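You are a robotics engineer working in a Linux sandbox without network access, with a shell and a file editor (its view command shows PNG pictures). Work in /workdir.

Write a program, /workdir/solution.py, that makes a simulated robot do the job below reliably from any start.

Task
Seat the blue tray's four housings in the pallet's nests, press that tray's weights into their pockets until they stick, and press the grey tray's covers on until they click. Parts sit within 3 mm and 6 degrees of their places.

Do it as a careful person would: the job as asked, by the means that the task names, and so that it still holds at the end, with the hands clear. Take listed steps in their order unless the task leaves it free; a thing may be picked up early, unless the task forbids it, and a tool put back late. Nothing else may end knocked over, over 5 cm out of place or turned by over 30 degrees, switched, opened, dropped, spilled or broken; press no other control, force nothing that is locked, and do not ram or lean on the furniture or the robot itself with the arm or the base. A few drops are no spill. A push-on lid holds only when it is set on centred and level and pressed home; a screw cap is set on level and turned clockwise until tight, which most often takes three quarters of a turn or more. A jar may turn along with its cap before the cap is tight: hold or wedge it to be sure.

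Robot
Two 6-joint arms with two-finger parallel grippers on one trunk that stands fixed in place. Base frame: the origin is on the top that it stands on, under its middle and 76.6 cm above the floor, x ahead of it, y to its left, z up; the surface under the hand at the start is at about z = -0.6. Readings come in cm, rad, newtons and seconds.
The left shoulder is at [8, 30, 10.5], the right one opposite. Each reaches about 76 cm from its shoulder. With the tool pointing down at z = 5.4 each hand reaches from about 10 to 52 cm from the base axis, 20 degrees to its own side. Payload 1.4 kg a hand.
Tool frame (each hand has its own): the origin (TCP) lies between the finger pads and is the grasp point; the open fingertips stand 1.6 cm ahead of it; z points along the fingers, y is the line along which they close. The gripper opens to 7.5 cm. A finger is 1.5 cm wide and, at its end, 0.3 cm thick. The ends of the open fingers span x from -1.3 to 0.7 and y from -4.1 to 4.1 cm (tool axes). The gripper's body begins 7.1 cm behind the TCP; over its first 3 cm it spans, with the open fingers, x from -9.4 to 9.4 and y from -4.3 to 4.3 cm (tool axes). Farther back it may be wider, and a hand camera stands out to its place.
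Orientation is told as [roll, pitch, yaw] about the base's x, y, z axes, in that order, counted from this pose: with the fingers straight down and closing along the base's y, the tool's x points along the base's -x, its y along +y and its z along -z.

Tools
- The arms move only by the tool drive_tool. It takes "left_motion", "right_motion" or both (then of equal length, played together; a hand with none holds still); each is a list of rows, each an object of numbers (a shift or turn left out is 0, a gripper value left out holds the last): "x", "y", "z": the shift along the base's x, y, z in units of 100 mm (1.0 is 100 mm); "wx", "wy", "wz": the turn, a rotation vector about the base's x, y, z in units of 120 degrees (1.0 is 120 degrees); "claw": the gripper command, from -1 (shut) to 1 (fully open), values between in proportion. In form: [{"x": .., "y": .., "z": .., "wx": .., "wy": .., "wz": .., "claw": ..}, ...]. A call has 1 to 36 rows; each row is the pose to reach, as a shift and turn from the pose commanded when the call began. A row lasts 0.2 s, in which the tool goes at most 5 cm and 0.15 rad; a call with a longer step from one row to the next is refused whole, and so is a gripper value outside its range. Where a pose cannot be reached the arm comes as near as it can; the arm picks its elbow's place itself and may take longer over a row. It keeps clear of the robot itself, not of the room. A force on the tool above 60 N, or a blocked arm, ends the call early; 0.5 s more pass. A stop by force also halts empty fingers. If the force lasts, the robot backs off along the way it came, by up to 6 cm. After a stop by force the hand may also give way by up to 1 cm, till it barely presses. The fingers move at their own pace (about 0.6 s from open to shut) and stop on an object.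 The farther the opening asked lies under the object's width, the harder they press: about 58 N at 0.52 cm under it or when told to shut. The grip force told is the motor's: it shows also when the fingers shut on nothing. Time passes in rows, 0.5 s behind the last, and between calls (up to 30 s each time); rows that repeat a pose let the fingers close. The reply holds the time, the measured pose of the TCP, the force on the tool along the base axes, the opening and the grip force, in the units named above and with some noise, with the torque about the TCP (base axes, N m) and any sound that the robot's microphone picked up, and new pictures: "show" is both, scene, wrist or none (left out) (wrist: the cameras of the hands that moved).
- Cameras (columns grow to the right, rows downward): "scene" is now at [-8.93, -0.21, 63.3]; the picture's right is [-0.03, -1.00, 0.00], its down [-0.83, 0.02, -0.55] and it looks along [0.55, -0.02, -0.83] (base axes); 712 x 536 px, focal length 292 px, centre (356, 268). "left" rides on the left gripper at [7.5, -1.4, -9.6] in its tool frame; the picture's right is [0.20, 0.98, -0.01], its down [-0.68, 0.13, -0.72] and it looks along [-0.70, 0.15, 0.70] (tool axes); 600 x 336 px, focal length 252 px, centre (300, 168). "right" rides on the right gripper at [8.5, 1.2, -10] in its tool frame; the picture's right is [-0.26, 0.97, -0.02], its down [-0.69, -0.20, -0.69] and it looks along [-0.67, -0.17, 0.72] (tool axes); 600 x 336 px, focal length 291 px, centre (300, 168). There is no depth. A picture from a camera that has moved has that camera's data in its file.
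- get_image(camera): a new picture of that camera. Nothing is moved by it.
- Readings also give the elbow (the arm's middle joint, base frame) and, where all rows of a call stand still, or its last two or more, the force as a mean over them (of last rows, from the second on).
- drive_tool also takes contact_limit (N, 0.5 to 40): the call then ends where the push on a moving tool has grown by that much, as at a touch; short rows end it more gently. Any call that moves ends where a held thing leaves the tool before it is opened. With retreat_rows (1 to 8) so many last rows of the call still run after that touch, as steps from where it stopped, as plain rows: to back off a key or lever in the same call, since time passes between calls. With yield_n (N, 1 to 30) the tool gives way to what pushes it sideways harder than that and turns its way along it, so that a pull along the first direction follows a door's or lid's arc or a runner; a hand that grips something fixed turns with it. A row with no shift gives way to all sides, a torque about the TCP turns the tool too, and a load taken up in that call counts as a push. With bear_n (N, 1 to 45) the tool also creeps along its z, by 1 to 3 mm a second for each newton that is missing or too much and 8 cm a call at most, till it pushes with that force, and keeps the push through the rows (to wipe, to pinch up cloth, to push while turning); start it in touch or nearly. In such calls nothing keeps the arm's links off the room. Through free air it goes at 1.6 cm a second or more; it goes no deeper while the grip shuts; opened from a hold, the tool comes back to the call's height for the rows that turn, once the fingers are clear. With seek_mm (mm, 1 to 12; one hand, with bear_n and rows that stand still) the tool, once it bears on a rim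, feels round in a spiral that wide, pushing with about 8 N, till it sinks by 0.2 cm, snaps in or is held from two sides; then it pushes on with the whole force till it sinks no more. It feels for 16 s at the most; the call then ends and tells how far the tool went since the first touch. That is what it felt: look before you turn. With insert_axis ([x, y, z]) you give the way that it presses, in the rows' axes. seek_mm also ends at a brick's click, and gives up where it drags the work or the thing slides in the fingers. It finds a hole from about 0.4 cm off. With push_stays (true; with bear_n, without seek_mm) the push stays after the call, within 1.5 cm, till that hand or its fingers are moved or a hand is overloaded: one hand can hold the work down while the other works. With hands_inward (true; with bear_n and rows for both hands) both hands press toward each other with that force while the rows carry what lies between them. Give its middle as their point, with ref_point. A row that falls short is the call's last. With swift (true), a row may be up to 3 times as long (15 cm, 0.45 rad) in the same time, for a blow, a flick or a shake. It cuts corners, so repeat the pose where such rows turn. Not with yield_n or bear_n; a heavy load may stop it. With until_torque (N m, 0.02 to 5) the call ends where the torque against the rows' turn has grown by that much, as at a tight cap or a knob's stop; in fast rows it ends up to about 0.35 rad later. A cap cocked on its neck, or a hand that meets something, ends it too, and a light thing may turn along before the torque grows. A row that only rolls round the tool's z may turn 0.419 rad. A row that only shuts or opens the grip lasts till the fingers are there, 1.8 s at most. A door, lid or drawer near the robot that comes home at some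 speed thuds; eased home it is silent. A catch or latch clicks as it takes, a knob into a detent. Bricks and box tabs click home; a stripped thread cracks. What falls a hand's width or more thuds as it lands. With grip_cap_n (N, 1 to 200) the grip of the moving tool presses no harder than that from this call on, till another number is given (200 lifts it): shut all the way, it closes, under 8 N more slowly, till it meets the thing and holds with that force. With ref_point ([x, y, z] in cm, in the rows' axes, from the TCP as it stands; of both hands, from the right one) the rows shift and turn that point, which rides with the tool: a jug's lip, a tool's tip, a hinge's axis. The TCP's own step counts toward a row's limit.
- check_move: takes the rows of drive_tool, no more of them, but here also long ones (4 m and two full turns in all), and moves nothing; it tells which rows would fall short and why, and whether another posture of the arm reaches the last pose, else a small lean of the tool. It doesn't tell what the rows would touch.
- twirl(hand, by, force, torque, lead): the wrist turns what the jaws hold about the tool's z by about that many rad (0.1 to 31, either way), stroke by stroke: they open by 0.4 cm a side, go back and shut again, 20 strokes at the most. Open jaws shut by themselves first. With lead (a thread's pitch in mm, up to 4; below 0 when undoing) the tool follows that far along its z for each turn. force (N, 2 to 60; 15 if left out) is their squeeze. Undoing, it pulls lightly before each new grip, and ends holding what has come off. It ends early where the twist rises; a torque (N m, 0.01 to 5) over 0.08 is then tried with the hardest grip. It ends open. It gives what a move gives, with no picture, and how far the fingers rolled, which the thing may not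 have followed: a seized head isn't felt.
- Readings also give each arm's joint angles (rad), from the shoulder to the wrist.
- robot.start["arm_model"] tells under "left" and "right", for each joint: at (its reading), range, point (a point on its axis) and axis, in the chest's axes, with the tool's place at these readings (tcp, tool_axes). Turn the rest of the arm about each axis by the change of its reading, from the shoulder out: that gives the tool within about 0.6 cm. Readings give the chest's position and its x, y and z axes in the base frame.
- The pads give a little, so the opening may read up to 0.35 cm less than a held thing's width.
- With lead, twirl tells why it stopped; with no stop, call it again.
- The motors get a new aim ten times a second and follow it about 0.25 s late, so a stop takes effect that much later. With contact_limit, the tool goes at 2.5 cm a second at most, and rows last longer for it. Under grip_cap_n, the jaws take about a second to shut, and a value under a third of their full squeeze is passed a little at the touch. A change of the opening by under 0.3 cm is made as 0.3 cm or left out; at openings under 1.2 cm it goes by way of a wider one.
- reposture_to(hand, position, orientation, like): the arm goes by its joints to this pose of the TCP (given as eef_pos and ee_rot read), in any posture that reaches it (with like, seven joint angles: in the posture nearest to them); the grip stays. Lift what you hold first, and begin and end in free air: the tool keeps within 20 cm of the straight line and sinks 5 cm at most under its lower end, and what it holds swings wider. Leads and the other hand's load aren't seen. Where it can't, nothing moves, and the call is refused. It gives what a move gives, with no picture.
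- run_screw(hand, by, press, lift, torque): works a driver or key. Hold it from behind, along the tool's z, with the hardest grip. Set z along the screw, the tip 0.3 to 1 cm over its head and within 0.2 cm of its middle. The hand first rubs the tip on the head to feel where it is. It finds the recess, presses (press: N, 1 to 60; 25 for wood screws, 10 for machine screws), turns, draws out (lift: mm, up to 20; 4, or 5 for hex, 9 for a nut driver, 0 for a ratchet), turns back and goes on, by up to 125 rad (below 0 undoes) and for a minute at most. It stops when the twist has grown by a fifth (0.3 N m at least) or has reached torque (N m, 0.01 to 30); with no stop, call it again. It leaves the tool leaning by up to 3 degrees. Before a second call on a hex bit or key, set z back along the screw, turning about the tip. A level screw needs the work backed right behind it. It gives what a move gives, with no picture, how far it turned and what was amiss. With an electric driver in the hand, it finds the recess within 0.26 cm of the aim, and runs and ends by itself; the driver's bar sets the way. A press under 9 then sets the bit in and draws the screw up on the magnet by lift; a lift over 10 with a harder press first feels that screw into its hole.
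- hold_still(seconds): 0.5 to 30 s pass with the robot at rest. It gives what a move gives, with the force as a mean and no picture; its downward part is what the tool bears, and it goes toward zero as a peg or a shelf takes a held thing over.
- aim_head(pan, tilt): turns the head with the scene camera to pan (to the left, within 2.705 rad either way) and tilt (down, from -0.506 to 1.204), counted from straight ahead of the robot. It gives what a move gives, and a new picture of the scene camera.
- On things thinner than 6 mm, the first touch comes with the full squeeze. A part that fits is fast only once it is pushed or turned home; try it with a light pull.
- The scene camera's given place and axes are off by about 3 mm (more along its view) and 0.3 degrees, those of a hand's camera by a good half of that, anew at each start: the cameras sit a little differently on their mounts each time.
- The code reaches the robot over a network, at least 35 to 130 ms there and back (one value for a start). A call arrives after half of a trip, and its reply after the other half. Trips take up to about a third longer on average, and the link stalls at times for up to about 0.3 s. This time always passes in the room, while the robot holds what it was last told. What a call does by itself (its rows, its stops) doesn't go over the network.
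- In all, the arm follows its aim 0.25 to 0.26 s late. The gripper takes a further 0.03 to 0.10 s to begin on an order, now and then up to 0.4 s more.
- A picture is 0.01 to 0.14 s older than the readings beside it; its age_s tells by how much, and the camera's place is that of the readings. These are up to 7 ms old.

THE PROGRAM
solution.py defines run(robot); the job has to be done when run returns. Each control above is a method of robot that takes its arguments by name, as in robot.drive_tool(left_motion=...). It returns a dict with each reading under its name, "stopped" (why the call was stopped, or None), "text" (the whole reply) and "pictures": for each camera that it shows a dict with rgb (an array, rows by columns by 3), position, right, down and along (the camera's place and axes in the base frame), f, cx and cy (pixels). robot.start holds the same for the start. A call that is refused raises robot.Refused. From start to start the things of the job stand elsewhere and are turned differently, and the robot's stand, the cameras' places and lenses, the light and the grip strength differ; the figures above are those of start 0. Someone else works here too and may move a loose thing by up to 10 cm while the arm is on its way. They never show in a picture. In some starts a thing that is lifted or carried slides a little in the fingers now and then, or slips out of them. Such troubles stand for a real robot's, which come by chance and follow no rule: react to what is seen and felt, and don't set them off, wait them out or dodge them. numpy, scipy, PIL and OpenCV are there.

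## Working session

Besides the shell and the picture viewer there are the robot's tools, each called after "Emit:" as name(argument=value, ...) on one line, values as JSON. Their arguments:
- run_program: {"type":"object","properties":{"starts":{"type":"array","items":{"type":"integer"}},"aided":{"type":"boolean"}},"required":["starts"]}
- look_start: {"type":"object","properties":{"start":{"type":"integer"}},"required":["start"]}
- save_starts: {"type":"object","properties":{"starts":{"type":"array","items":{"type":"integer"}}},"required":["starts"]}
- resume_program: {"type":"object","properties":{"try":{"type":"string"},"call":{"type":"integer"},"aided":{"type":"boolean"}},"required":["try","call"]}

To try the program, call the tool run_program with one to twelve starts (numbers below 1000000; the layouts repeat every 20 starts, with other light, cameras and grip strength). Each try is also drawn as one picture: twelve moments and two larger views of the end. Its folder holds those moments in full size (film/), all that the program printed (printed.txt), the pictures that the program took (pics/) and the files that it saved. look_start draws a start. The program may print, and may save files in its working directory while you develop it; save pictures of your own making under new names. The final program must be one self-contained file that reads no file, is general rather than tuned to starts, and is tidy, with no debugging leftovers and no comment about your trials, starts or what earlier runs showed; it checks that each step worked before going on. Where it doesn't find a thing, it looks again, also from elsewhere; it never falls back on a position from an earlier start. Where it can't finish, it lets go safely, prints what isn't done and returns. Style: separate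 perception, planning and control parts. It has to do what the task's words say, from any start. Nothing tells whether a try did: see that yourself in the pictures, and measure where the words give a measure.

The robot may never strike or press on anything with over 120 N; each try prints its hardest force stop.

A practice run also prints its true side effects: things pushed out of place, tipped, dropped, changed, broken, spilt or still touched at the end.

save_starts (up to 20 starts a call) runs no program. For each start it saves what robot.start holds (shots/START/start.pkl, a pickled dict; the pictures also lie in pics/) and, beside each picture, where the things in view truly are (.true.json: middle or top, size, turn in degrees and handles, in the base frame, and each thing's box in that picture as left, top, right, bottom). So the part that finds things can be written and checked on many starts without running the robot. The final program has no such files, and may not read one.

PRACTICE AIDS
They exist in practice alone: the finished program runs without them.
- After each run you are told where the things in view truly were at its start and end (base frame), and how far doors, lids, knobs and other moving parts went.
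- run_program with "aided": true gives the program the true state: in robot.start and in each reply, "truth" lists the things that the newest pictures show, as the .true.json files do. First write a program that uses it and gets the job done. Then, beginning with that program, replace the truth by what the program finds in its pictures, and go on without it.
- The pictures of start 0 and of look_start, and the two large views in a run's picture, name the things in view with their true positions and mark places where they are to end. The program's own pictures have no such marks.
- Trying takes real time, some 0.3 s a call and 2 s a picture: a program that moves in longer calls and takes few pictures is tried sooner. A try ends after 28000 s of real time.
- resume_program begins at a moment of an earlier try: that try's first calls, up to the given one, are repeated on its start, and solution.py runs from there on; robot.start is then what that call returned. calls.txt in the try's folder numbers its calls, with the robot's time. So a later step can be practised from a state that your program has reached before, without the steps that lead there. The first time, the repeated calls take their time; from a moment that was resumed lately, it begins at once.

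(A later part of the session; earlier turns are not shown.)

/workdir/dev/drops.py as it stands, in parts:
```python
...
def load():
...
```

```bash
cd /workdir; cat dev/show.sh dev/flow.sh dev/inject3.py dev/harness.py; sh dev/flow.sh runs/036_start3319 | tail -40; grep -n "^T \|Transfer\|Setback" runs/036_start650017/out.txt | head -40
```

```text
# usage: show.sh rundir from to
awk -v a=$2 -v b=$3 '{ if (match($0,/#[0-9]+/)) n=substr($0,RSTART+1,RLENGTH-1)+0; if (n>=a && n<=b) print }' $1/out.txt | sed -E 's/ +/ /g; s/ t[0-9]+ / /; s/\[ /[/g; s/ \]/]/g' | cut -c1-${4:-230}
for d in "$@"; do echo "== $d"; grep -E "INJECTED|PRINT Setback: |^> transfer|^> track|^< transfer|^> lower" $d/out.txt | cut -c1-90 | sed 's/PRINT Setback: //; s/> transfer/T/; s/< transfer offset//; s/> lower.*/L/; s/\[ *-\?0\. .*0\.\]/ok/' | awk '{printf "%s%s", ($0 ~ /^T/ ? "\n" : " | "), substr($0,1,$0 ~ /^T/ ? 12 : 46)}'; echo; done

# ---- presses on after every third snap, till the force stop
def _inject3():
    press=Arm.press_home; count=itertools.count()
    def hard(arm):
        if next(count)%3: return press(arm)
        arm.snapped=lambda:False; press(arm,limit=64); del arm.snapped
        return arm.snapped()
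    Arm.press_home=hard
_inject3()

# ---- development harness (not part of the final program)
import sys as _sys, pickle as _pk, os as _os, time as _time, traceback as _tb
np.set_printoptions(precision=2,suppress=True,linewidth=220)
_NM={'pallet':'nest pallet','housing':'speaker housing','weight':'ballast weight','cover':'housing cover'}
_CEN={'pallet':[0,0,-1.275],'housing':[0,0,-1.8],'weight':[0,0,-.25],'cover':[0,0,.05]}
class _S: f=None; log=[]; truth=None; fits=[]; job=None; n=0; save=True
def _w(*a): print(*a,file=_S.f)
def _nm(t): return f'{t.shape.name[0].upper()}{(t.slot[0]-91)//6}' if getattr(t,'shape',0) else 'leaf' if hasattr(t,'shape') else 'fing'
def note(kind,t,n,sup,surp,ch,slack): _S.fits.append(f"{_nm(t)}{'~' if slack else ''}:{n}/{sup:.2f}/{surp:.0f}")
def _true(t):
    T=[x for x in _S.truth or [] if x['name']==_NM[t.shape.name]]
    if not T: return None
    c=apply(t.pose,[_CEN[t.shape.name]])[0]; x=min(T,key=lambda x:norm(x['centre']-c)); tc=np.array(x['centre'])
    if t.shape is COVER: tc=tc-.25*np.array([np.cos(x['yaw']*DEG),np.sin(x['yaw']*DEG),0])
    return tc,c,x
class _Robot:
    def __init__(s,r): s._r=r; s.start=r.start; s.Refused=r.Refused; _S.log.append(('start',{},dict(r.start)))
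    def __getattr__(s,name):
        def call(**kw):
            try: r=getattr(s._r,name)(**kw)
            except s.Refused as e: _w('REFUSED',name,e); _S.log.append((name,kw,str(e))); raise
            _S.log.append((name,kw,dict(r))); _S.n+=1
            if r.get('truth'): _S.truth=r['truth']
            if name=='drive_tool':
                h='left' if 'left_motion' in kw else 'right'; st=[f.name for f in _tb.extract_stack()[-5:-2]]
                x=[l for l in r['text'].split('\n') if not l.startswith(('left_','right_','chest','head','stops so','time','left joints allow','right joints allow'))]
                w=_S.job.arms[h].wanted
                _w(f"  #{_S.n} t{r['time']:.0f} {'.'.join(st)} {h[0]}{len(kw[h+'_motion'])}",np.array(r[h+'_eef_pos']),'e',r[h+'_eef_pos']-origin(w),'F',np.round(r.get(h+'_mean force',r[h+'_contact_force'])).astype(int),'o',r[h+'_opening'],*x)
            return r
        return call
def _overlay(W,cam,seen,tag):
    im=(255*(np.clip(cam.picture.rgb,0,255)/255)**.7).astype(np.uint8); k=2; im=cv2.resize(im,None,fx=k,fy=k,interpolation=cv2.INTER_CUBIC)
    for t in W.things:
        o=W.visible_outline(cam,t)
        if o:
            for u in cam.picture.pixels(apply(inv(cam.pose)@t.pose,o.points[::1 if cam.parent else 2])): cv2.circle(im,tuple(np.round((u+.5)*k-.5).astype(int).tolist()),1,(0,255,0) if t in seen else (255,0,0),-1)
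    cv2.putText(im,tag,(6,30),0,1,(255,255,0),2); _os.makedirs('ov',exist_ok=True); cv2.imwrite(f'ov/{_S.n:04d}.jpg',im[...,::-1],[1,88])
def _install():
    ob=World.observe
    def observe(W,cam,*a,**k):
        if _S.fits: _w('   earlier fits',*_S.fits)
        _S.fits=[]; r=ob(W,cam,*a,**k); _w(f'  #{_S.n} LOOK',*_S.fits); _S.fits=[]
        if cam.parent:
            near=sorted([t for t in W.things if apart(t.pose,cam.parent.pose)<6 and t.shape is not PALLET],key=lambda t:t.slot[0]); o=[]
            for t in near:
                x=_true(t)
                if x: o+=[_nm(t),'err',x[1]-x[0],f"yaw {(yaw_of(t.pose)/DEG-x[2]['yaw']+90)%180-90:.1f} tilt {tilt_of(t.pose)/DEG:.1f}/{x[2]['tilt']}"]
                if t.parent is cam.parent: u=_S.job.world.belief.mean[t.slot]; o+=['inhand',np.r_[u[:3],u[3:]/DEG]]
            if o: _w('      ',*o)
        _overlay(W,cam,r[0],str(_S.n)); return r
    World.observe=observe
    def wrap(f,name):
        def g(self,*a,**k):
            T=isinstance(self,Transfer)
            _w('>','transfer' if name=='pick' else name,*([self.arm.hand,_nm(self.part),origin(self.seat.pose)] if T else []),*[x for x in a if isinstance(x,(str,tuple,np.ndarray))]); r=f(self,*a,**k)
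            if T and name!='pick': _w('<','transfer' if name=='place' else name,'offset',self.seat.offset(self.part),origin(self.part.pose)-origin(self.seat.pose))
            if name=='take_stock': _w('<',name,*_S.fits,'missing',*map(_nm,self.world.missing)); _S.fits=[]
            return r
        return g
    for C,names in((Job,'take_stock track_down calibrate stand_down'),(Transfer,'pick place lower let_go confirm_snap')):
        for name in names.split(): setattr(C,name,wrap(getattr(C,name),name))
def run(robot):
    _S.f=open('out.txt','w',buffering=1); _install(); t0=_time.time(); c0=_time.process_time(); pr=print
    def both(*a,**k):
        if 'file' in k or not str(a[0]).startswith('Setback'): pr(*a,**k)
        if 'file' not in k: _w('PRINT',*a)
    globals()['print']=both
    try:
        _S.job=Job(_Robot(robot)); _S.job.run()
    except BaseException: _w(_tb.format_exc()); raise
    finally:
        print('real',round(_time.time()-t0),'cpu',round(_time.process_time()-c0))
        if _S.save: _pk.dump(_S.log,open('log.pkl','wb'))
== runs/036_start3319

T left H5 [  | L |  [0.05 0.01 0.17 0.77] [-0.   -0.05  0.01]
T right H4 [ | L |  [0.05 0.   0.08 0.14] [-0.    0.05  0.  ]
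T left H3 [2 | L |  [0.04 0.   0.09 1.08] [ 0.04 -0.01  0.  ]
T left H2 [3 | L |  [0.04 0.01 0.17 0.35] [-0.01 -0.04  0.01]
T left W7 [2 | a weight slipped out of the fingers. | > track_down [52.36 16.65 -0.7 ]
T left W7 [2 | L |  ok
T left W6 [  | L |  [ 1.42  0.82 10.    0.29] [1.42 0.01 0.82]
T right W6 [ | a weight isn't where it was seen. | > track_down [ 27.08 -15.94  -0.66]
T left W9 [  | L |  [ 0.1  -1.28  1.27  0.62] [-0.09 -0.04 -1.28]
T right W9 [ | a weight isn't where it was seen. | > track_down [ 25.32 -16.08  -0.71]
T right W9 [ | L | a weight isn't where it was let go. | > track_down [ 24.76 -16.56  -0.75]
T left W9 [  | L |  [ 0.71 -0.62  4.06  7.39] [ 0.56  0.43 -0.62]
T right W9 [ | a weight isn't where it was seen. | > track_down [ 25.02 -16.27  -0.77]
T left W9 [  | L | a weight isn't where it was let go. | > track_down [ 24.39 -16.77  -0.76]
T right W9 [ | L | a weight isn't where it was let go. | > track_down [ 24.28 -16.85  -0.76]
T right W6 [ | the fingers missed a weight. | > track_down [38.34  1.11 -0.77]
T right W6 [ | the fingers missed a weight. | > track_down [ 38.46 -15.77  -0.76]
T left W8 [3 | L |  ok
T right C11  | L |  ok
T right C12  | L |  ok | > track_down [ 38.46 -15.77  -0.76]
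130:PRINT Setback: a housing isn't where it was seen.
141:PRINT Setback hunt False [27.18 22.75  3.25] 23.496170063272608 7.272885906338353 0.3983260942193338
142:PRINT Setback foreign? 0.7746056814298115 0.1975578098299511
330:PRINT Setback: a weight isn't where it was seen.
344:PRINT Setback hunt False [49.03 -9.71  4.51] 61.589793154033494 8.074248944090494 0.43427386103197135
351:PRINT Setback hunt False [49.56 -6.36  4.96] 78.58645940768301 22.671351883261135 0.41006766137792394
352:PRINT Setback foreign? 0.36534757564590126 0.34596463244249775
353:PRINT Setback hunt False [ 50.24 -10.47   2.98] 64.24687085311827 4.582872765869085 0.42542867027840825
363:PRINT Setback hunt False [27.71 -4.11  3.31] 5.290344871153218 2.079319873754225 0.512213209353844
373:PRINT Setback hunt False [21.62 -7.65  0.2 ] 93.87814885734215 1.213079031177687 0.49062251443604693
380:PRINT Setback hunt False [21.54 -7.58  0.48] -87.51691997958162 7.824449819179523 0.4644592744783055
387:PRINT Setback hunt False [ 49.95 -10.     3.53] 61.89659184983431 11.248492218249702 0.4115767505411832
388:PRINT Setback foreign? 0.3494544414246263 0.3219733922112048
389:PRINT Setback hunt False [50.33 -5.66  2.55] 63.930436829625904 17.08164050391017 0.44469845783312656
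643:PRINT Setback hunt False [48.78 -9.71  4.76] 64.5611926985881 1.0047140694693215 0.42148068978818015
650:PRINT Setback hunt False [49.74 -6.47  4.92] -94.47113239625199 6.783006731220233 0.41741942857485637
651:PRINT Setback foreign? 0.32678509677825485 0.32112824678119545
652:PRINT Setback hunt False [49.95 -9.9   3.76] 66.04646683464054 1.881309987366903 0.42147973481862966
662:PRINT Setback hunt False [27.66 -4.3   4.39] -5.268576104125006 12.501000481893811 0.47604421359223137
672:PRINT Setback hunt False [27.55 -4.75  4.02] 9.330945715837423 7.923758862277738 0.4829597429648597
679:PRINT Setback hunt False [50.29 -9.96  3.16] 55.23217802071752 16.00545434382287 0.4272299954407296
689:PRINT Setback hunt False [49.16  4.69  1.73] 47.04185136652124 13.361449884435919 0.4709014005786927
```

```bash
cd /workdir; grep -n "^> transfer" runs/036_start650017/out.txt; sed -n 290,335p runs/036_start650017/out.txt | sed -E 's/ +/ /g; s/ t[0-9]+ / /; s/\[ /[/g; s/ \]/]/g' | cut -c1-250
```

```text
27:> transfer left H3 [26.8  -4.39  3.96]
60:> transfer left H5 [39.27 -4.12  3.91]
94:> transfer left H2 [39.03  6.4   3.93]
126:> transfer left H4 [26.56  6.17  3.93]
144:> transfer left H4 [26.58  6.1   3.93]
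182:> transfer left W7 [26.82 -4.41  2.45]
230:> transfer left W6 [26.59  6.07  2.42]
283:> transfer left W9 [39.32 -4.11  2.46]
326:> transfer right W9 [39.27 -4.06  2.49]
412:> transfer left W8 [39.18  6.45  2.44]
461:> transfer right C12 [26.54  6.16  4.19]
505:> transfer right C13 [39.13  6.45  4.19]
562:> transfer right C11 [26.69 -4.36  4.19]
 W9 err [0.35 -0.32 -0.02] yaw -0.1 tilt 0.5/0
 #185 close_on.settle.steer l3 [47.66 19.59 2.42] e [-0.05 -0.01 0.08] F [0 0 2] o 3.1
 #186 close_on.settle.steer l2 [47.74 19.64 2.27] e [0.02 0.11 -0.08] F [-4 0 0] o 3.1
 #187 close_on.settle.steer l2 [47.91 19.62 2.39] e [0.19 0.1 0.04] F [-5 1 0] o 3.1
 #188 close_on.settle.steer l2 [47.89 19.59 2.4] e [0.17 0.07 0.05] F [-4 1 0] o 3.1
 #189 pick.close_on.grip l3 [47.91 19.62 2.39] e [0.19 0.1 0.04] F [-5 1 0] o 2.09
 #190 pick.rise.steer l3 [48.02 19.53 3.45] e [0.12 -0.1 -0.44] F [1 0 -1] o 2.09
 #191 LOOK W9:27/0.70/0
 W9 err [0.37 -0.28 0.14] yaw -0.2 tilt 0.4/0 inhand [-0. 0.02 0. 0.01 0.03 -0.05]
> place left W9 [39.32 -4.11 2.46]
 #192 place.bring.travel l15 [39.09 -3.93 7.55] e [0.12 -0.1 0.15] F [-2 3 -1] o 2.09
 #193 LOOK W9:27/0.93/0 H2:81/0.98/0 H5:60/0.98/1
 H5 err [0.3 -0.2 0.07] yaw -0.0 tilt 0.4/0 W9 err [0.27 -0.14 0.1] yaw -0.0 tilt 0.7/1 inhand [-0.04 0.02 -0.01 -0.16 0.27 0.32]
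> lower left W9 [39.3 -4.09 2.47]
 #194 g.lower.travel l5 [38.59 -3.79 4.34] e [-0.33 0.26 -0.18] F [4 -4 3] o 2.09
 #195 lower.settle.steer l2 [38.96 -4.16 4.64] e [0.04 -0.09 0.08] F [-2 3 -1] o 2.09
 #196 lower.settle.steer l2 [38.99 -4.17 4.53] e [0.08 -0.1 -0.02] F [2 -2 2] o 2.09
 #197 lower.settle.steer l2 [38.86 -4.09 4.39] e [-0.05 -0.02 -0.16] F [5 -5 0] o 2.09
 #198 LOOK W9:28/1.00/3 H5:87/0.98/3 H2:40/0.95/2
 H5 err [0.18 -0.18 0.08] yaw 0.8 tilt 0.3/0 W9 err [0.21 -0.16 0.07] yaw -0.2 tilt 0.3/0 inhand [-0.01 0.01 -0. -0.16 0.01 0.49]
 #199 lower.settle.steer l2 [38.89 -4.07 4.48] e [0.06 0.02 -0.22] F [3 -3 0] o 2.09
 #200 LOOK W9:28/1.00/0 H5:87/0.95/2 H2:41/1.00/1
 H5 err [0.17 -0.17 0.09] yaw 0.7 tilt 0.3/0 W9 err [0.24 -0.16 0.03] yaw -0.1 tilt 0.4/0 inhand [-0. 0.01 -0. -0.15 -0.03 0.58]
 #201 g.lower.steer l2 [38.89 -4.07 4.48] e [0.06 -0.01 -0.09] F [4 -4 0] o 2.09
 #202 g.lower.steer l2 [38.84 -4.06 4.4] e [0.01 0.01 0.] F [4 -4 0] o 2.09
 #203 g.lower.steer l2 [38.87 -4.02 4.35] e [0.04 0.05 0.14] F [5 -5 1] o 2.09
 #204 g.lower.steer l2 [38.8 -4.06 4.28] e [-0.02 0. 0.25] F [4 -4 4] o 2.09
< lower offset [0.01 0.25 0.46 0.05] [-0.01 0. 0.25]
> let_go left W9 [39.27 -4.06 2.49]
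 #205 let_go.release.grip l3 [38.79 -4.07 4.18] e [-0.03 -0.01 0.15] F [3 -4 3] o 2.59
 #206 let_go.rise.steer l3 [38.74 -4.05 5.17] e [-0.05 -0.01 -0.51] F [1 0 -3] o 2.59
 #207 LOOK H5:84/0.55/2 W9:50/0.55/2 H2:57/0.98/1 H5:84/0.53/2 W9:50/0.51/10 H2:57/0.98/1 H5:84/0.80/3 W9:36/1.00/1 H2:39/0.46/39 W9~:51/0.88/5
 H5 err [0.27 -0.26 -0.91] yaw 0.7 tilt 0.3/0 W9 err [0.68 -0.14 -0.41] yaw -0.1 tilt 2.6/0
< let_go offset [0.42 0.55 2.56 0.15] [0.4 0.12 0.55]
< transfer offset [0.42 0.55 2.56 0.15] [0.4 0.12 0.55]
 #208 use.park.travel l28 [18.69 52.73 14.61] e [-0.1 0.13 -0.1] F [1 2 1] o 2.59
> transfer right W9 [39.27 -4.06 2.49]
 #209 g.pick.travel r21 [39.19 -4.06 8.18] e [-0.35 0.09 -0.01] F [-4 -3 -1] o 3.13
 #210 LOOK H2:120/0.78/5 H5:101/0.26/14 C13:128/0.98/1 W9:60/0.00/0 P0:53/0.81/7 H2:120/0.84/5 H5:100/0.33/17 C13:124/0.98/0 W9:60/0.00/0 P0:54/0.84/9 W9~:60/0.17/12
 H5 err [0.47 -10.66 -0.03] yaw -0.3 tilt 0.3/0 W9 err [13.2 0.26 0.58] yaw -2.2 tilt 2.6/0
PRINT Setback: a weight isn't where it was seen.
> take_stock
 #211 take_stock.park.travel r23 [19.13 -52.61 14.15] e [-0.32 -0.02 -0.38] F [1 -2 1] o 3.13
 #212 LOOK P0:193/0.90/0 C11:128/0.93/0 C10:128/0.93/0 C13:128/0.94/0 C12:128/0.90/0 H4:74/0.88/2 H3:74/0.86/4 H2:77/0.96/1 H5:77/0.26/0 W6:60/1.00/0 W7:60/1.00/1 W8:60/0.23/1
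> track_down [39.69 -3.94 -0.83]
 #213 inspect.face.travel r19 [36.7 -5.47 12.76] e [-0.37 0.12 -0.04] F [-4 -2 -2] o 7.49
```

```bash
cd /workdir; grep -n "^> transfer" runs/036_start3319/out.txt | head -9; awk '/^> transfer left W6/{f=1} f{print; n++} n>52{exit}' runs/036_start3319/out.txt | sed -E 's/ +/ /g; s/ t[0-9]+ / /; s/\[ /[/g; s/ \]/]/g' | cut -c1-250
```

```text
27:> transfer left H5 [ 25.7  -15.92   4.06]
61:> transfer right H4 [ 38.17 -15.53   4.04]
95:> transfer left H3 [25.33 -5.36  4.04]
126:> transfer left H2 [37.83 -5.    4.04]
159:> transfer left W7 [25.35 -5.41  2.54]
190:> transfer left W7 [25.38 -5.41  2.56]
243:> transfer left W6 [ 25.69 -15.95   2.59]
285:> transfer right W6 [ 25.66 -15.95   2.63]
375:> transfer left W9 [ 25.38 -16.04   2.59]
> transfer left W6 [25.69 -15.95 2.59]
 #154 g.pick.travel l15 [51.37 6.18 7.44] e [0.26 -0.07 0.29] F [0 0 1] o 3.08
 #155 LOOK W6:60/1.00/1 W9:60/0.98/1 W8:21/1.00/0
 W6 err [0.34 -0.5 -0.18] yaw 0.3 tilt 0.1/0
 #156 pick.settle.steer l5 [51.02 6.49 3.95] e [-0.2 0.13 0.01] F [2 -1 0] o 3.08
 #157 pick.settle.steer l2 [51.36 6.26 4.03] e [0.14 -0.05 0.01] F [-2 0 0] o 3.08
 #158 LOOK W6:60/1.00/1 W9:60/0.98/0
 W6 err [0.35 -0.51 -0.18] yaw 0.3 tilt 0.1/0
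 #159 close_on.settle.steer l3 [50.94 6.51 2.93] e [-0.34 0.1 0.04] F [3 -2 7] o 3.08
 #160 close_on.settle.steer l2 [50.96 6.53 2.91] e [-0.32 0.13 -0.02] F [3 -2 8] o 3.08
 #161 close_on.settle.steer l2 [51.2 6.38 2.93] e [-0.07 0.01 0.] F [-7 4 1] o 3.08
 #162 pick.close_on.grip l3 [51.29 6.32 2.98] e [0.02 -0.05 0.05] F [1 -1 7] o 2.07
 #163 pick.rise.steer l3 [51.36 6.17 4.16] e [0.07 -0.17 -0.32] F [4 -3 0] o 2.07
 #164 LOOK W6:24/0.62/1 W9:60/0.97/8
 W6 err [-0.4 -0.35 -0.11] yaw -0.9 tilt 0.9/0 inhand [-0.05 0.01 -0.03 -0.11 -0.86 -0.03]
> place left W6 [25.69 -15.95 2.59]
 #165 place.bring.travel l19 [24.99 -16.49 8.34] e [-0.15 -0.12 0.18] F [-2 3 0] o 2.07
 #166 LOOK W6:24/1.00/17 H3:120/0.79/6 C11:128/0.95/2 H5:71/0.94/3 P0:77/0.97/8 W7:60/1.00/0
 H5 err [0.25 -0.56 -0.09] yaw 0.4 tilt 0.4/0 W6 err [0.11 -0.56 0.1] yaw -0.6 tilt 2.0/1 inhand [0.14 0.01 0.13 -0.74 0.49 -0.01]
> lower left W6 [25.65 -15.96 2.61]
 #167 g.lower.travel l5 [24.2 -15.57 4.93] e [-0.29 0.81 -0.12] F [1 -5 4] o 2.07
 #168 lower.settle.steer l2 [24.58 -16.59 5.24] e [0.07 -0.14 0.17] F [-2 7 -2] o 2.07
 #169 lower.settle.steer l2 [24.57 -16.62 5.08] e [0.06 -0.17 0.02] F [1 -2 0] o 2.07
 #170 lower.settle.steer l2 [24.54 -16.58 5.] e [0.03 -0.13 -0.07] F [3 -5 4] o 2.07
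 #171 lower.settle.steer l2 [24.57 -16.57 5.02] e [0.06 -0.12 -0.05] F [1 -5 2] o 2.07
 #172 lower.settle.steer l2 [24.63 -16.63 5.27] e [0.12 -0.18 0.2] F [-2 7 -2] o 2.07
 #173 lower.settle.steer l2 [24.48 -16.42 5.] e [-0.03 0.03 -0.06] F [2 -5 6] o 2.07
 #174 LOOK W6:21/0.90/0 H5:86/0.97/1 P0:82/0.87/0 W7:55/1.00/1 H3:45/0.96/1 C12:42/0.93/0 C11:58/1.00/0
 H5 err [0.25 -0.56 -0.07] yaw 0.3 tilt 0.3/0 W6 err [0.03 -0.54 0.1] yaw 0.2 tilt 0.3/1 inhand [0.14 0.01 0.13 -0.96 0.62 0.18]
 #175 g.lower.steer l2 [24.44 -16.43 4.99] e [0.04 0.01 0.03] F [2 -6 5] o 2.07
 #176 g.lower.steer l2 [24.47 -16.51 4.95] e [0.06 -0.08 0.18] F [-2 7 0] o 2.07
 #177 g.lower.steer l2 [24.46 -16.48 4.88] e [0.04 -0.05 0.29] F [1 -3 10] o 2.07
 #178 g.lower.steer l2 [24.46 -16.49 4.81] e [0.04 -0.06 0.38] F [2 -3 13] o 2.07
< lower offset [0.08 0.34 0.7 0.26] [0.04 -0.07 0.34]
> let_go left W6 [25.65 -15.96 2.63]
 #179 let_go.release.grip l3 [24.43 -16.38 4.82] e [0.01 0.05 0.39] F [1 -3 1] o 2.65
 #180 let_go.rise.steer l4 [24.56 -16.45 6.08] e [0.12 -0.1 -0.24] F [-1 4 -3] o 2.65
 #181 LOOK H5:92/0.55/1 H3:69/0.94/0 P0:80/0.82/0 C11:94/0.97/0 W6:51/0.45/9 W7:60/0.98/0 C12:40/0.97/0 W6~:51/0.86/17
 H5 err [0.26 -0.45 -1.37] yaw 0.3 tilt 0.3/0 W6 err [1.41 -0.27 -0.89] yaw 0.0 tilt 10.3/9
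< let_go offset [1.42 0.82 10. 0.29] [1.42 0.01 0.82]
< transfer offset [1.42 0.82 10. 0.29] [1.42 0.01 0.82]
 #182 use.park.travel l36 [18.21 53.59 14.51] e [0.09 0.14 -0.22] F [2 3 0] o 2.65
> transfer right W6 [25.66 -15.95 2.63]
 #183 g.pick.travel r15 [26.48 -15.13 8.46] e [0.1 0.34 -0.02] F [0 1 0] o 3.08
 #184 LOOK H5:80/0.29/5 C11:128/0.95/0 H3:64/0.92/1 C12:91/0.96/0 W6:60/0.15/8 W7:60/1.00/1 H2:81/0.96/1 C13:85/0.80/0 P0:40/0.97/1 H4:46/1.00/0 W6~:60/0.22/2
 H5 err [0.66 -11.05 -0.07] yaw 0.2 tilt 0.3/0 W6 err [2.12 -11.07 0.71] yaw 1.0 tilt 10.3/0
PRINT Setback: a weight isn't where it was seen.
> take_stock
 #185 take_stock.park.travel r17 [19.8 -51.46 14.54] e [0.21 0.01 -0.25] F [-2 2 -2] o 3.08
 #186 LOOK P0:182/0.91/0 C12:128/0.98/0 C10:128/0.97/0 C11:128/0.95/0 C13:128/0.90/0 H3:73/0.92/2 H5:73/0.16/0 H2:76/0.84/0 H4:76/0.66/0 W7:60/1.00/1 W9:60/0.85/3 W8:60/1.00/5
> track_down [27.08 -15.94 -0.66]
 #187 inspect.face.travel r17 [24.85 -17.17 13.34] e [0.21 0. -0.16] F [2 2 1] o 7.49
 #188 LOOK H5:120/0.36/8 P0:126/0.94/2 C11:128/0.98/1 H4:87/0.90/1 H2:87/0.91/1 H3:71/0.99/3 W7:53/1.00/0 W9:32/0.72/0
```

```bash
cd /workdir; cat dev/ov.py; python3 dev/ov.py runs/036_start650017 200,207 200,60,1000,600 1.0
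```

```text
import sys,cv2,numpy as np
d=sys.argv[1]; ns=list(map(int,sys.argv[2].split(','))); x0,y0,x1,y1=map(int,(sys.argv[3] if len(sys.argv)>3 else '0,0,1200,672').split(',')); k=float(sys.argv[4]) if len(sys.argv)>4 else 1
ims=[cv2.resize(cv2.imread(f'{d}/ov/{n:04d}.jpg')[y0:y1,x0:x1],None,fx=k,fy=k,interpolation=cv2.INTER_CUBIC if k>1 else cv2.INTER_AREA) for n in ns]
for i,n in zip(ims,ns): cv2.putText(i,str(n),(4,i.shape[0]-6),0,.6,(0,255,255),2)
c=max(1,min(len(ims),1600//ims[0].shape[1]))
while len(ims)%c: ims.append(ims[0]*0)
cv2.imwrite('/workdir/v/a.png',np.vstack([np.hstack(ims[i:i+c]) for i in range(0,len(ims),c)]))
```

View /workdir/v/a.png

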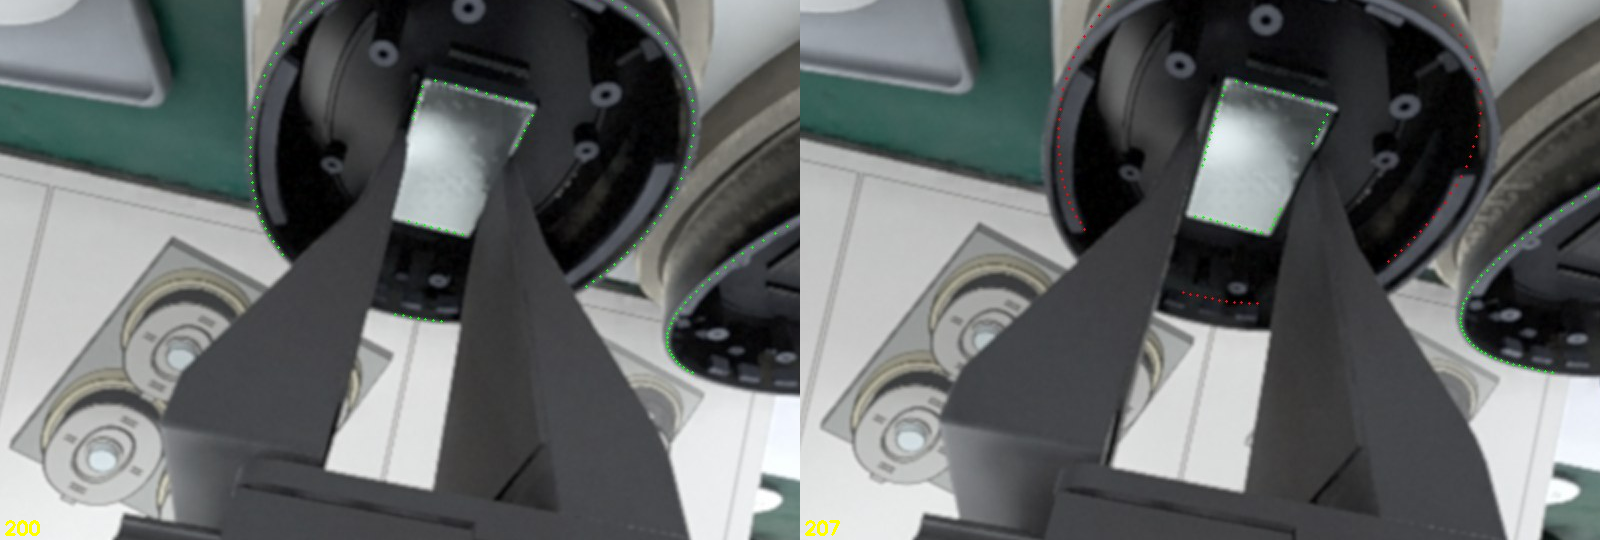

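```bash
cd /workdir; cat > /tmp/pk.py <<'E'
import sys,pickle,numpy as np,cv2
d=sys.argv[1]; ns=list(map(int,sys.argv[2].split(',')))
x0,y0,x1,y1=map(int,sys.argv[3].split(',')); k=float(sys.argv[4]); g=float(sys.argv[5]) if len(sys.argv)>5 else 90
L=pickle.load(open(d+'/log.pkl','rb'))
L=[l for l in L if not isinstance(l[2],str)]
ims=[]
for n in ns:
    p=list(L[n][2]['pictures'].values())[0]; im=np.array(p['rgb'],float)[y0:y1,x0:x1]
    im=(255*np.clip(im/g,0,1)**.6).astype(np.uint8)
    ims.append(cv2.resize(im,None,fx=k,fy=k,interpolation=cv2.INTER_CUBIC))
c=max(1,min(len(ims),1700//ims[0].shape[1]))
while len(ims)%c: ims.append(ims[0]*0)
cv2.imwrite('/workdir/v/a.png',np.vstack([np.hstack(ims[i:i+c]) for i in range(0,len(ims),c)])[...,::-1])
E
grep -A3 "^> let_go left H\|^> let_go right H" runs/036_start30/out.txt | grep LOOK | cut -c1-60;  grep -A3 "^> let_go left W\|^> let_go right W" runs/036_start30/out.txt | grep LOOK | cut -c1-60; grep -A3 "^> let_go left [HW]" runs/036_start650017/out.txt | grep LOOK | cut -c1-60
```

```text
  #36 LOOK P0:266/0.92/0 H5:86/0.99/2 C10:128/0.98/1 C12:59/
  #58 LOOK P0:130/0.87/0 H4:101/0.61/9 C10:128/0.98/0 C13:70
  #77 LOOK H3:95/0.93/1 P0:130/0.96/2 H4:101/0.96/1 H5:57/0.
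  #97 LOOK H2:92/0.93/1 H4:57/0.77/5 W6:60/1.00/1 W8:60/0.82
  #128 LOOK H5:92/0.96/0 H3:76/0.99/3 P0:85/0.91/1 C12:72/0.
  #172 LOOK H3:92/0.90/2 H5:69/0.88/1 W9:53/1.00/0 W6:60/1.0
  #207 LOOK H2:95/0.97/2 H4:68/0.91/1 W8:54/1.00/2
  #256 LOOK W7:64/1.00/0 W9:51/1.00/1 P0:43/0.91/0
  #281 LOOK H4:87/0.94/1 C10:128/0.98/1 H2:67/0.97/3 W8:60/1
  #36 LOOK P0:214/0.89/1 H3:68/0.91/2 C13:128/0.96/0
  #57 LOOK P0:125/0.86/0 H5:69/0.97/2 W9:60/0.82/0 W7:20/1.0
  #76 LOOK H2:70/0.97/2 H5:56/0.98/2 W7:60/1.00/0 W6:60/1.00
  #111 LOOK H4:70/0.93/2 H5:120/0.96/0 P0:95/0.92/0 H3:57/0.
  #130 LOOK H3:68/0.94/3 C13:128/0.96/1 H4:81/0.99/0 W7:49/1
  #171 LOOK H4:68/0.97/3 H3:65/0.98/7 W6:48/1.00/1 W7:48/1.0
  #207 LOOK H5:84/0.55/2 W9:50/0.55/2 H2:57/0.98/1 H5:84/0.5
  #289 LOOK H2:70/0.97/4 H5:61/0.18/0 W8:56/1.00/2
```

```bash
cd /workdir; python3 /tmp/pk.py runs/036_start650017 36,57,76,111 120,0,480,260 2.3 70
```

```text
(no output)
```

View /workdir/v/a.png

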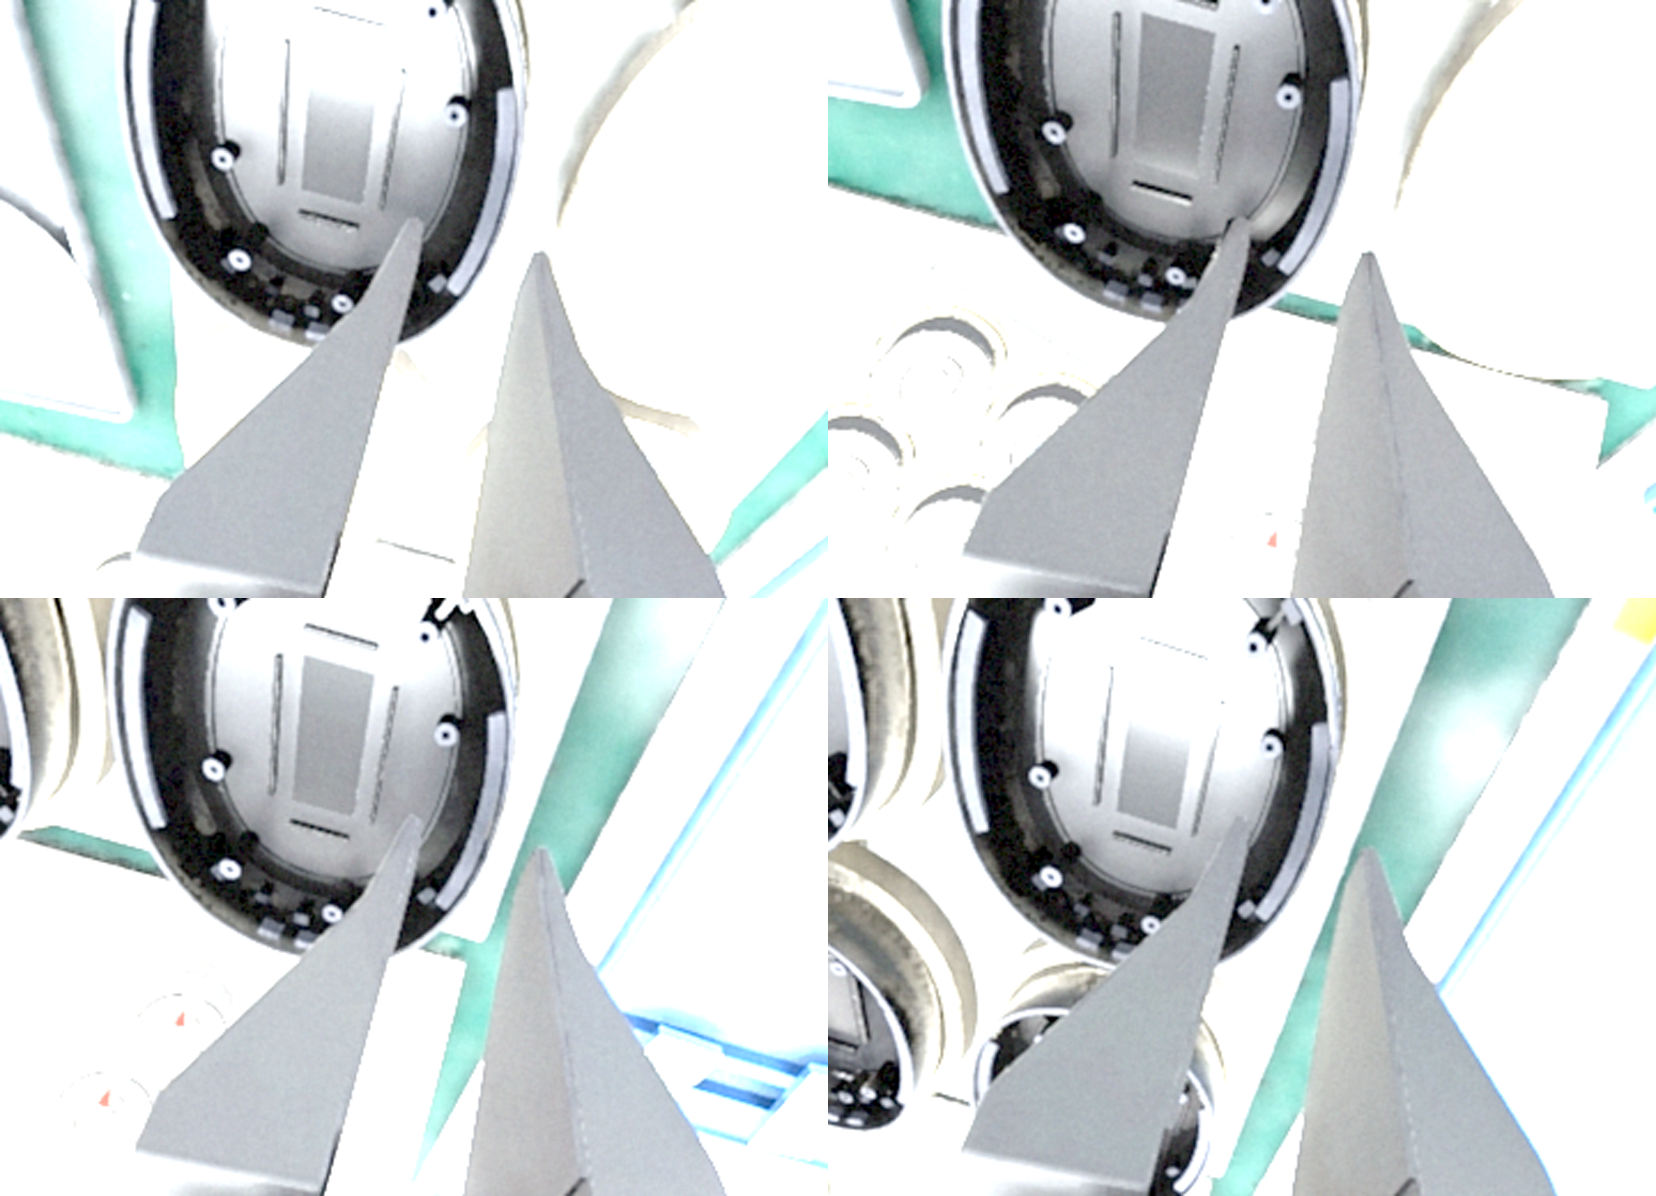

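```bash
cd /workdir; cat dev/exact.py; sed -n 1,80p src/c_vision.py
```

```text
# runs the program itself on a logged try's replies
exec(open('/workdir/dev/replay.py').read().split("def replay")[0])
class End(Exception): pass
class Logged:
    class Refused(Exception): pass
    def __init__(s,d,upto): s.L=pickle.load(open(d+'/log.pkl','rb')); s.start=s.L[0][2]; s.n=0; s.upto=upto; s.truth=None
    def __getattr__(s,name):
        def call(**kw):
            s.n+=1; CUR['n']=s.n
            if s.n>s.upto or s.n>=len(s.L): raise End
            if s.L[s.n][0]!=name: print('diverged at',s.n); raise End
            s.truth=s.L[s.n][2].get('truth') or s.truth
            return s.L[s.n][2]
        return call
nm=lambda t:f'{t.shape.name[0].upper()}{(t.slot[0]-91)//6}'
def exact(d,upto,before=None,after=None):
    R=Logged(d,upto); J=Job(R); ob=World.observe
    def observe(W,cam,sl):
        if before: before(R,J,cam)
        r=ob(W,cam,sl)
        if after: after(R,J,cam,r[0])
        return r
    World.observe=observe
    try: J.run()
    except End: pass
    World.observe=ob
    return J
# =============================================================================
# Perception: edges in one picture
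# =============================================================================

class Picture:
    """A camera picture, with the means to find edges of a given kind in it."""
    DIRECTIONS = 16

    def __init__(self, data):
        self.rgb = cv2.GaussianBlur(np.asarray(data["rgb"], np.float32), (0, 0), 0.6)
        self.size = np.array(self.rgb.shape[1::-1])
        self.focal = data["f"]
        self.centre = np.array([data["cx"], data["cy"]]) - 0.5
        self.told = frame(data["position"], orthonormal([data["right"], data["down"], data["along"]]).T)
        self.blocked = np.zeros(self.rgb.shape[:2], np.uint8)
        self._gaps = {}

    def pixels(self, points):
        return points[..., :2] / np.maximum(points[..., 2:], 0.5) * self.focal + self.centre

    def at(self, image, pixels):
        where = np.clip(pixels + 0.5, 0, self.size - 1).astype(int)
        return image[where[..., 1], where[..., 0]]

    def shows(self, pixels):
        return ((pixels > 3) & (pixels < self.size - 4)).all(-1) & (self.at(self.blocked, pixels) == 0)

    def block_out(self, blocks):
        self.blocked[:] = 0
        for corners in self.pixels(blocks):
            cv2.fillConvexPoly(self.blocked, cv2.convexHull(np.round(corners).astype(np.int32)), 1)
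        self.blocked = cv2.dilate(self.blocked, np.ones((9, 9), np.uint8))

    def trace(self, pose, outline):
        """An outline's pixels, their outward normals, and how they shift with a twist of its pose."""
        points = apply(pose, outline.points)
        depth = np.maximum(points[:, 2], 0.5)
        slope = np.zeros((len(points), 2, 3))
        slope[:, 0, 0] = slope[:, 1, 1] = self.focal / depth
        slope[:, :, 2] = -points[:, :2] * (self.focal / depth ** 2)[:, None]
        slope = slope @ pose[:3, :3]
        normals = unit((slope @ outline.tangents[..., None])[..., 0])[:, ::-1] * [-1, 1]
        turning = np.cross(outline.points[:, None], slope)
        return self.pixels(points), normals, np.concatenate([slope, turning], 2)

    def edge_gaps(self, pixels, normals, cues):
        """How far each pixel lies from an edge of its direction and kind."""
        turns = np.arctan2(normals[..., 1], normals[..., 0]) / (2 * np.pi)
        direction = np.round(turns * self.DIRECTIONS).astype(int) % self.DIRECTIONS
        x, y = np.moveaxis(np.clip(pixels + 0.5, 0, self.size - 1).astype(int), -1, 0)
        where = (direction * self.size[1] + y) * self.size[0] + x
        gaps = np.empty(where.shape, np.float32)
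        for cue in set(map(tuple, cues)):
            if cue not in self._gaps:
                self._gaps[cue] = np.array(list(self._gap_maps(np.array(cue))), np.float16).ravel()
            which = (cues == cue).all(1)
            gaps[..., which] = self._gaps[cue][where[..., which]]
        return gaps

    def _gap_maps(self, cue):
        smooth = cv2.GaussianBlur(self.rgb, (0, 0), 0.7)
        light, warmth = smooth.mean(2), smooth[..., 0] - smooth[..., 2]
        edges = []
        for channel, kind in ((light, DARK + BAND), (-light, LIGHT), (warmth, COOL), (-warmth, WARM)):
            if cue @ kind:
                gx, gy = (cv2.Sobel(channel, cv2.CV_32F, *way) / (light + 40) * 1250 for way in ((1, 0), (0, 1)))
                found = np.nonzero(cv2.Canny(gx.astype(np.int16), gy.astype(np.int16), 120, 200, L2gradient=True))
                edges.append((*found, np.arctan2(gy[found], gx[found])))
        rows, columns, angles = map(np.concatenate, zip(*edges))
        for direction in np.arange(self.DIRECTIONS) * 2 * np.pi / self.DIRECTIONS:
            alike = np.cos(angles - direction) > 0.88
            free = np.ones(light.shape, np.uint8)
            free[rows[alike], columns[alike]] = 0
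            yield cv2.distanceTransform(free, cv2.DIST_L2, 3)

    def nearest_edges(self, pixels, normals, cues, widths, reach):
        """The offset along each normal to the likeliest edge of its kind, and that edge's strength."""
        offsets = np.arange(-reach - 0.5, reach + 0.6, 0.5)

        def colours(beyond):
```

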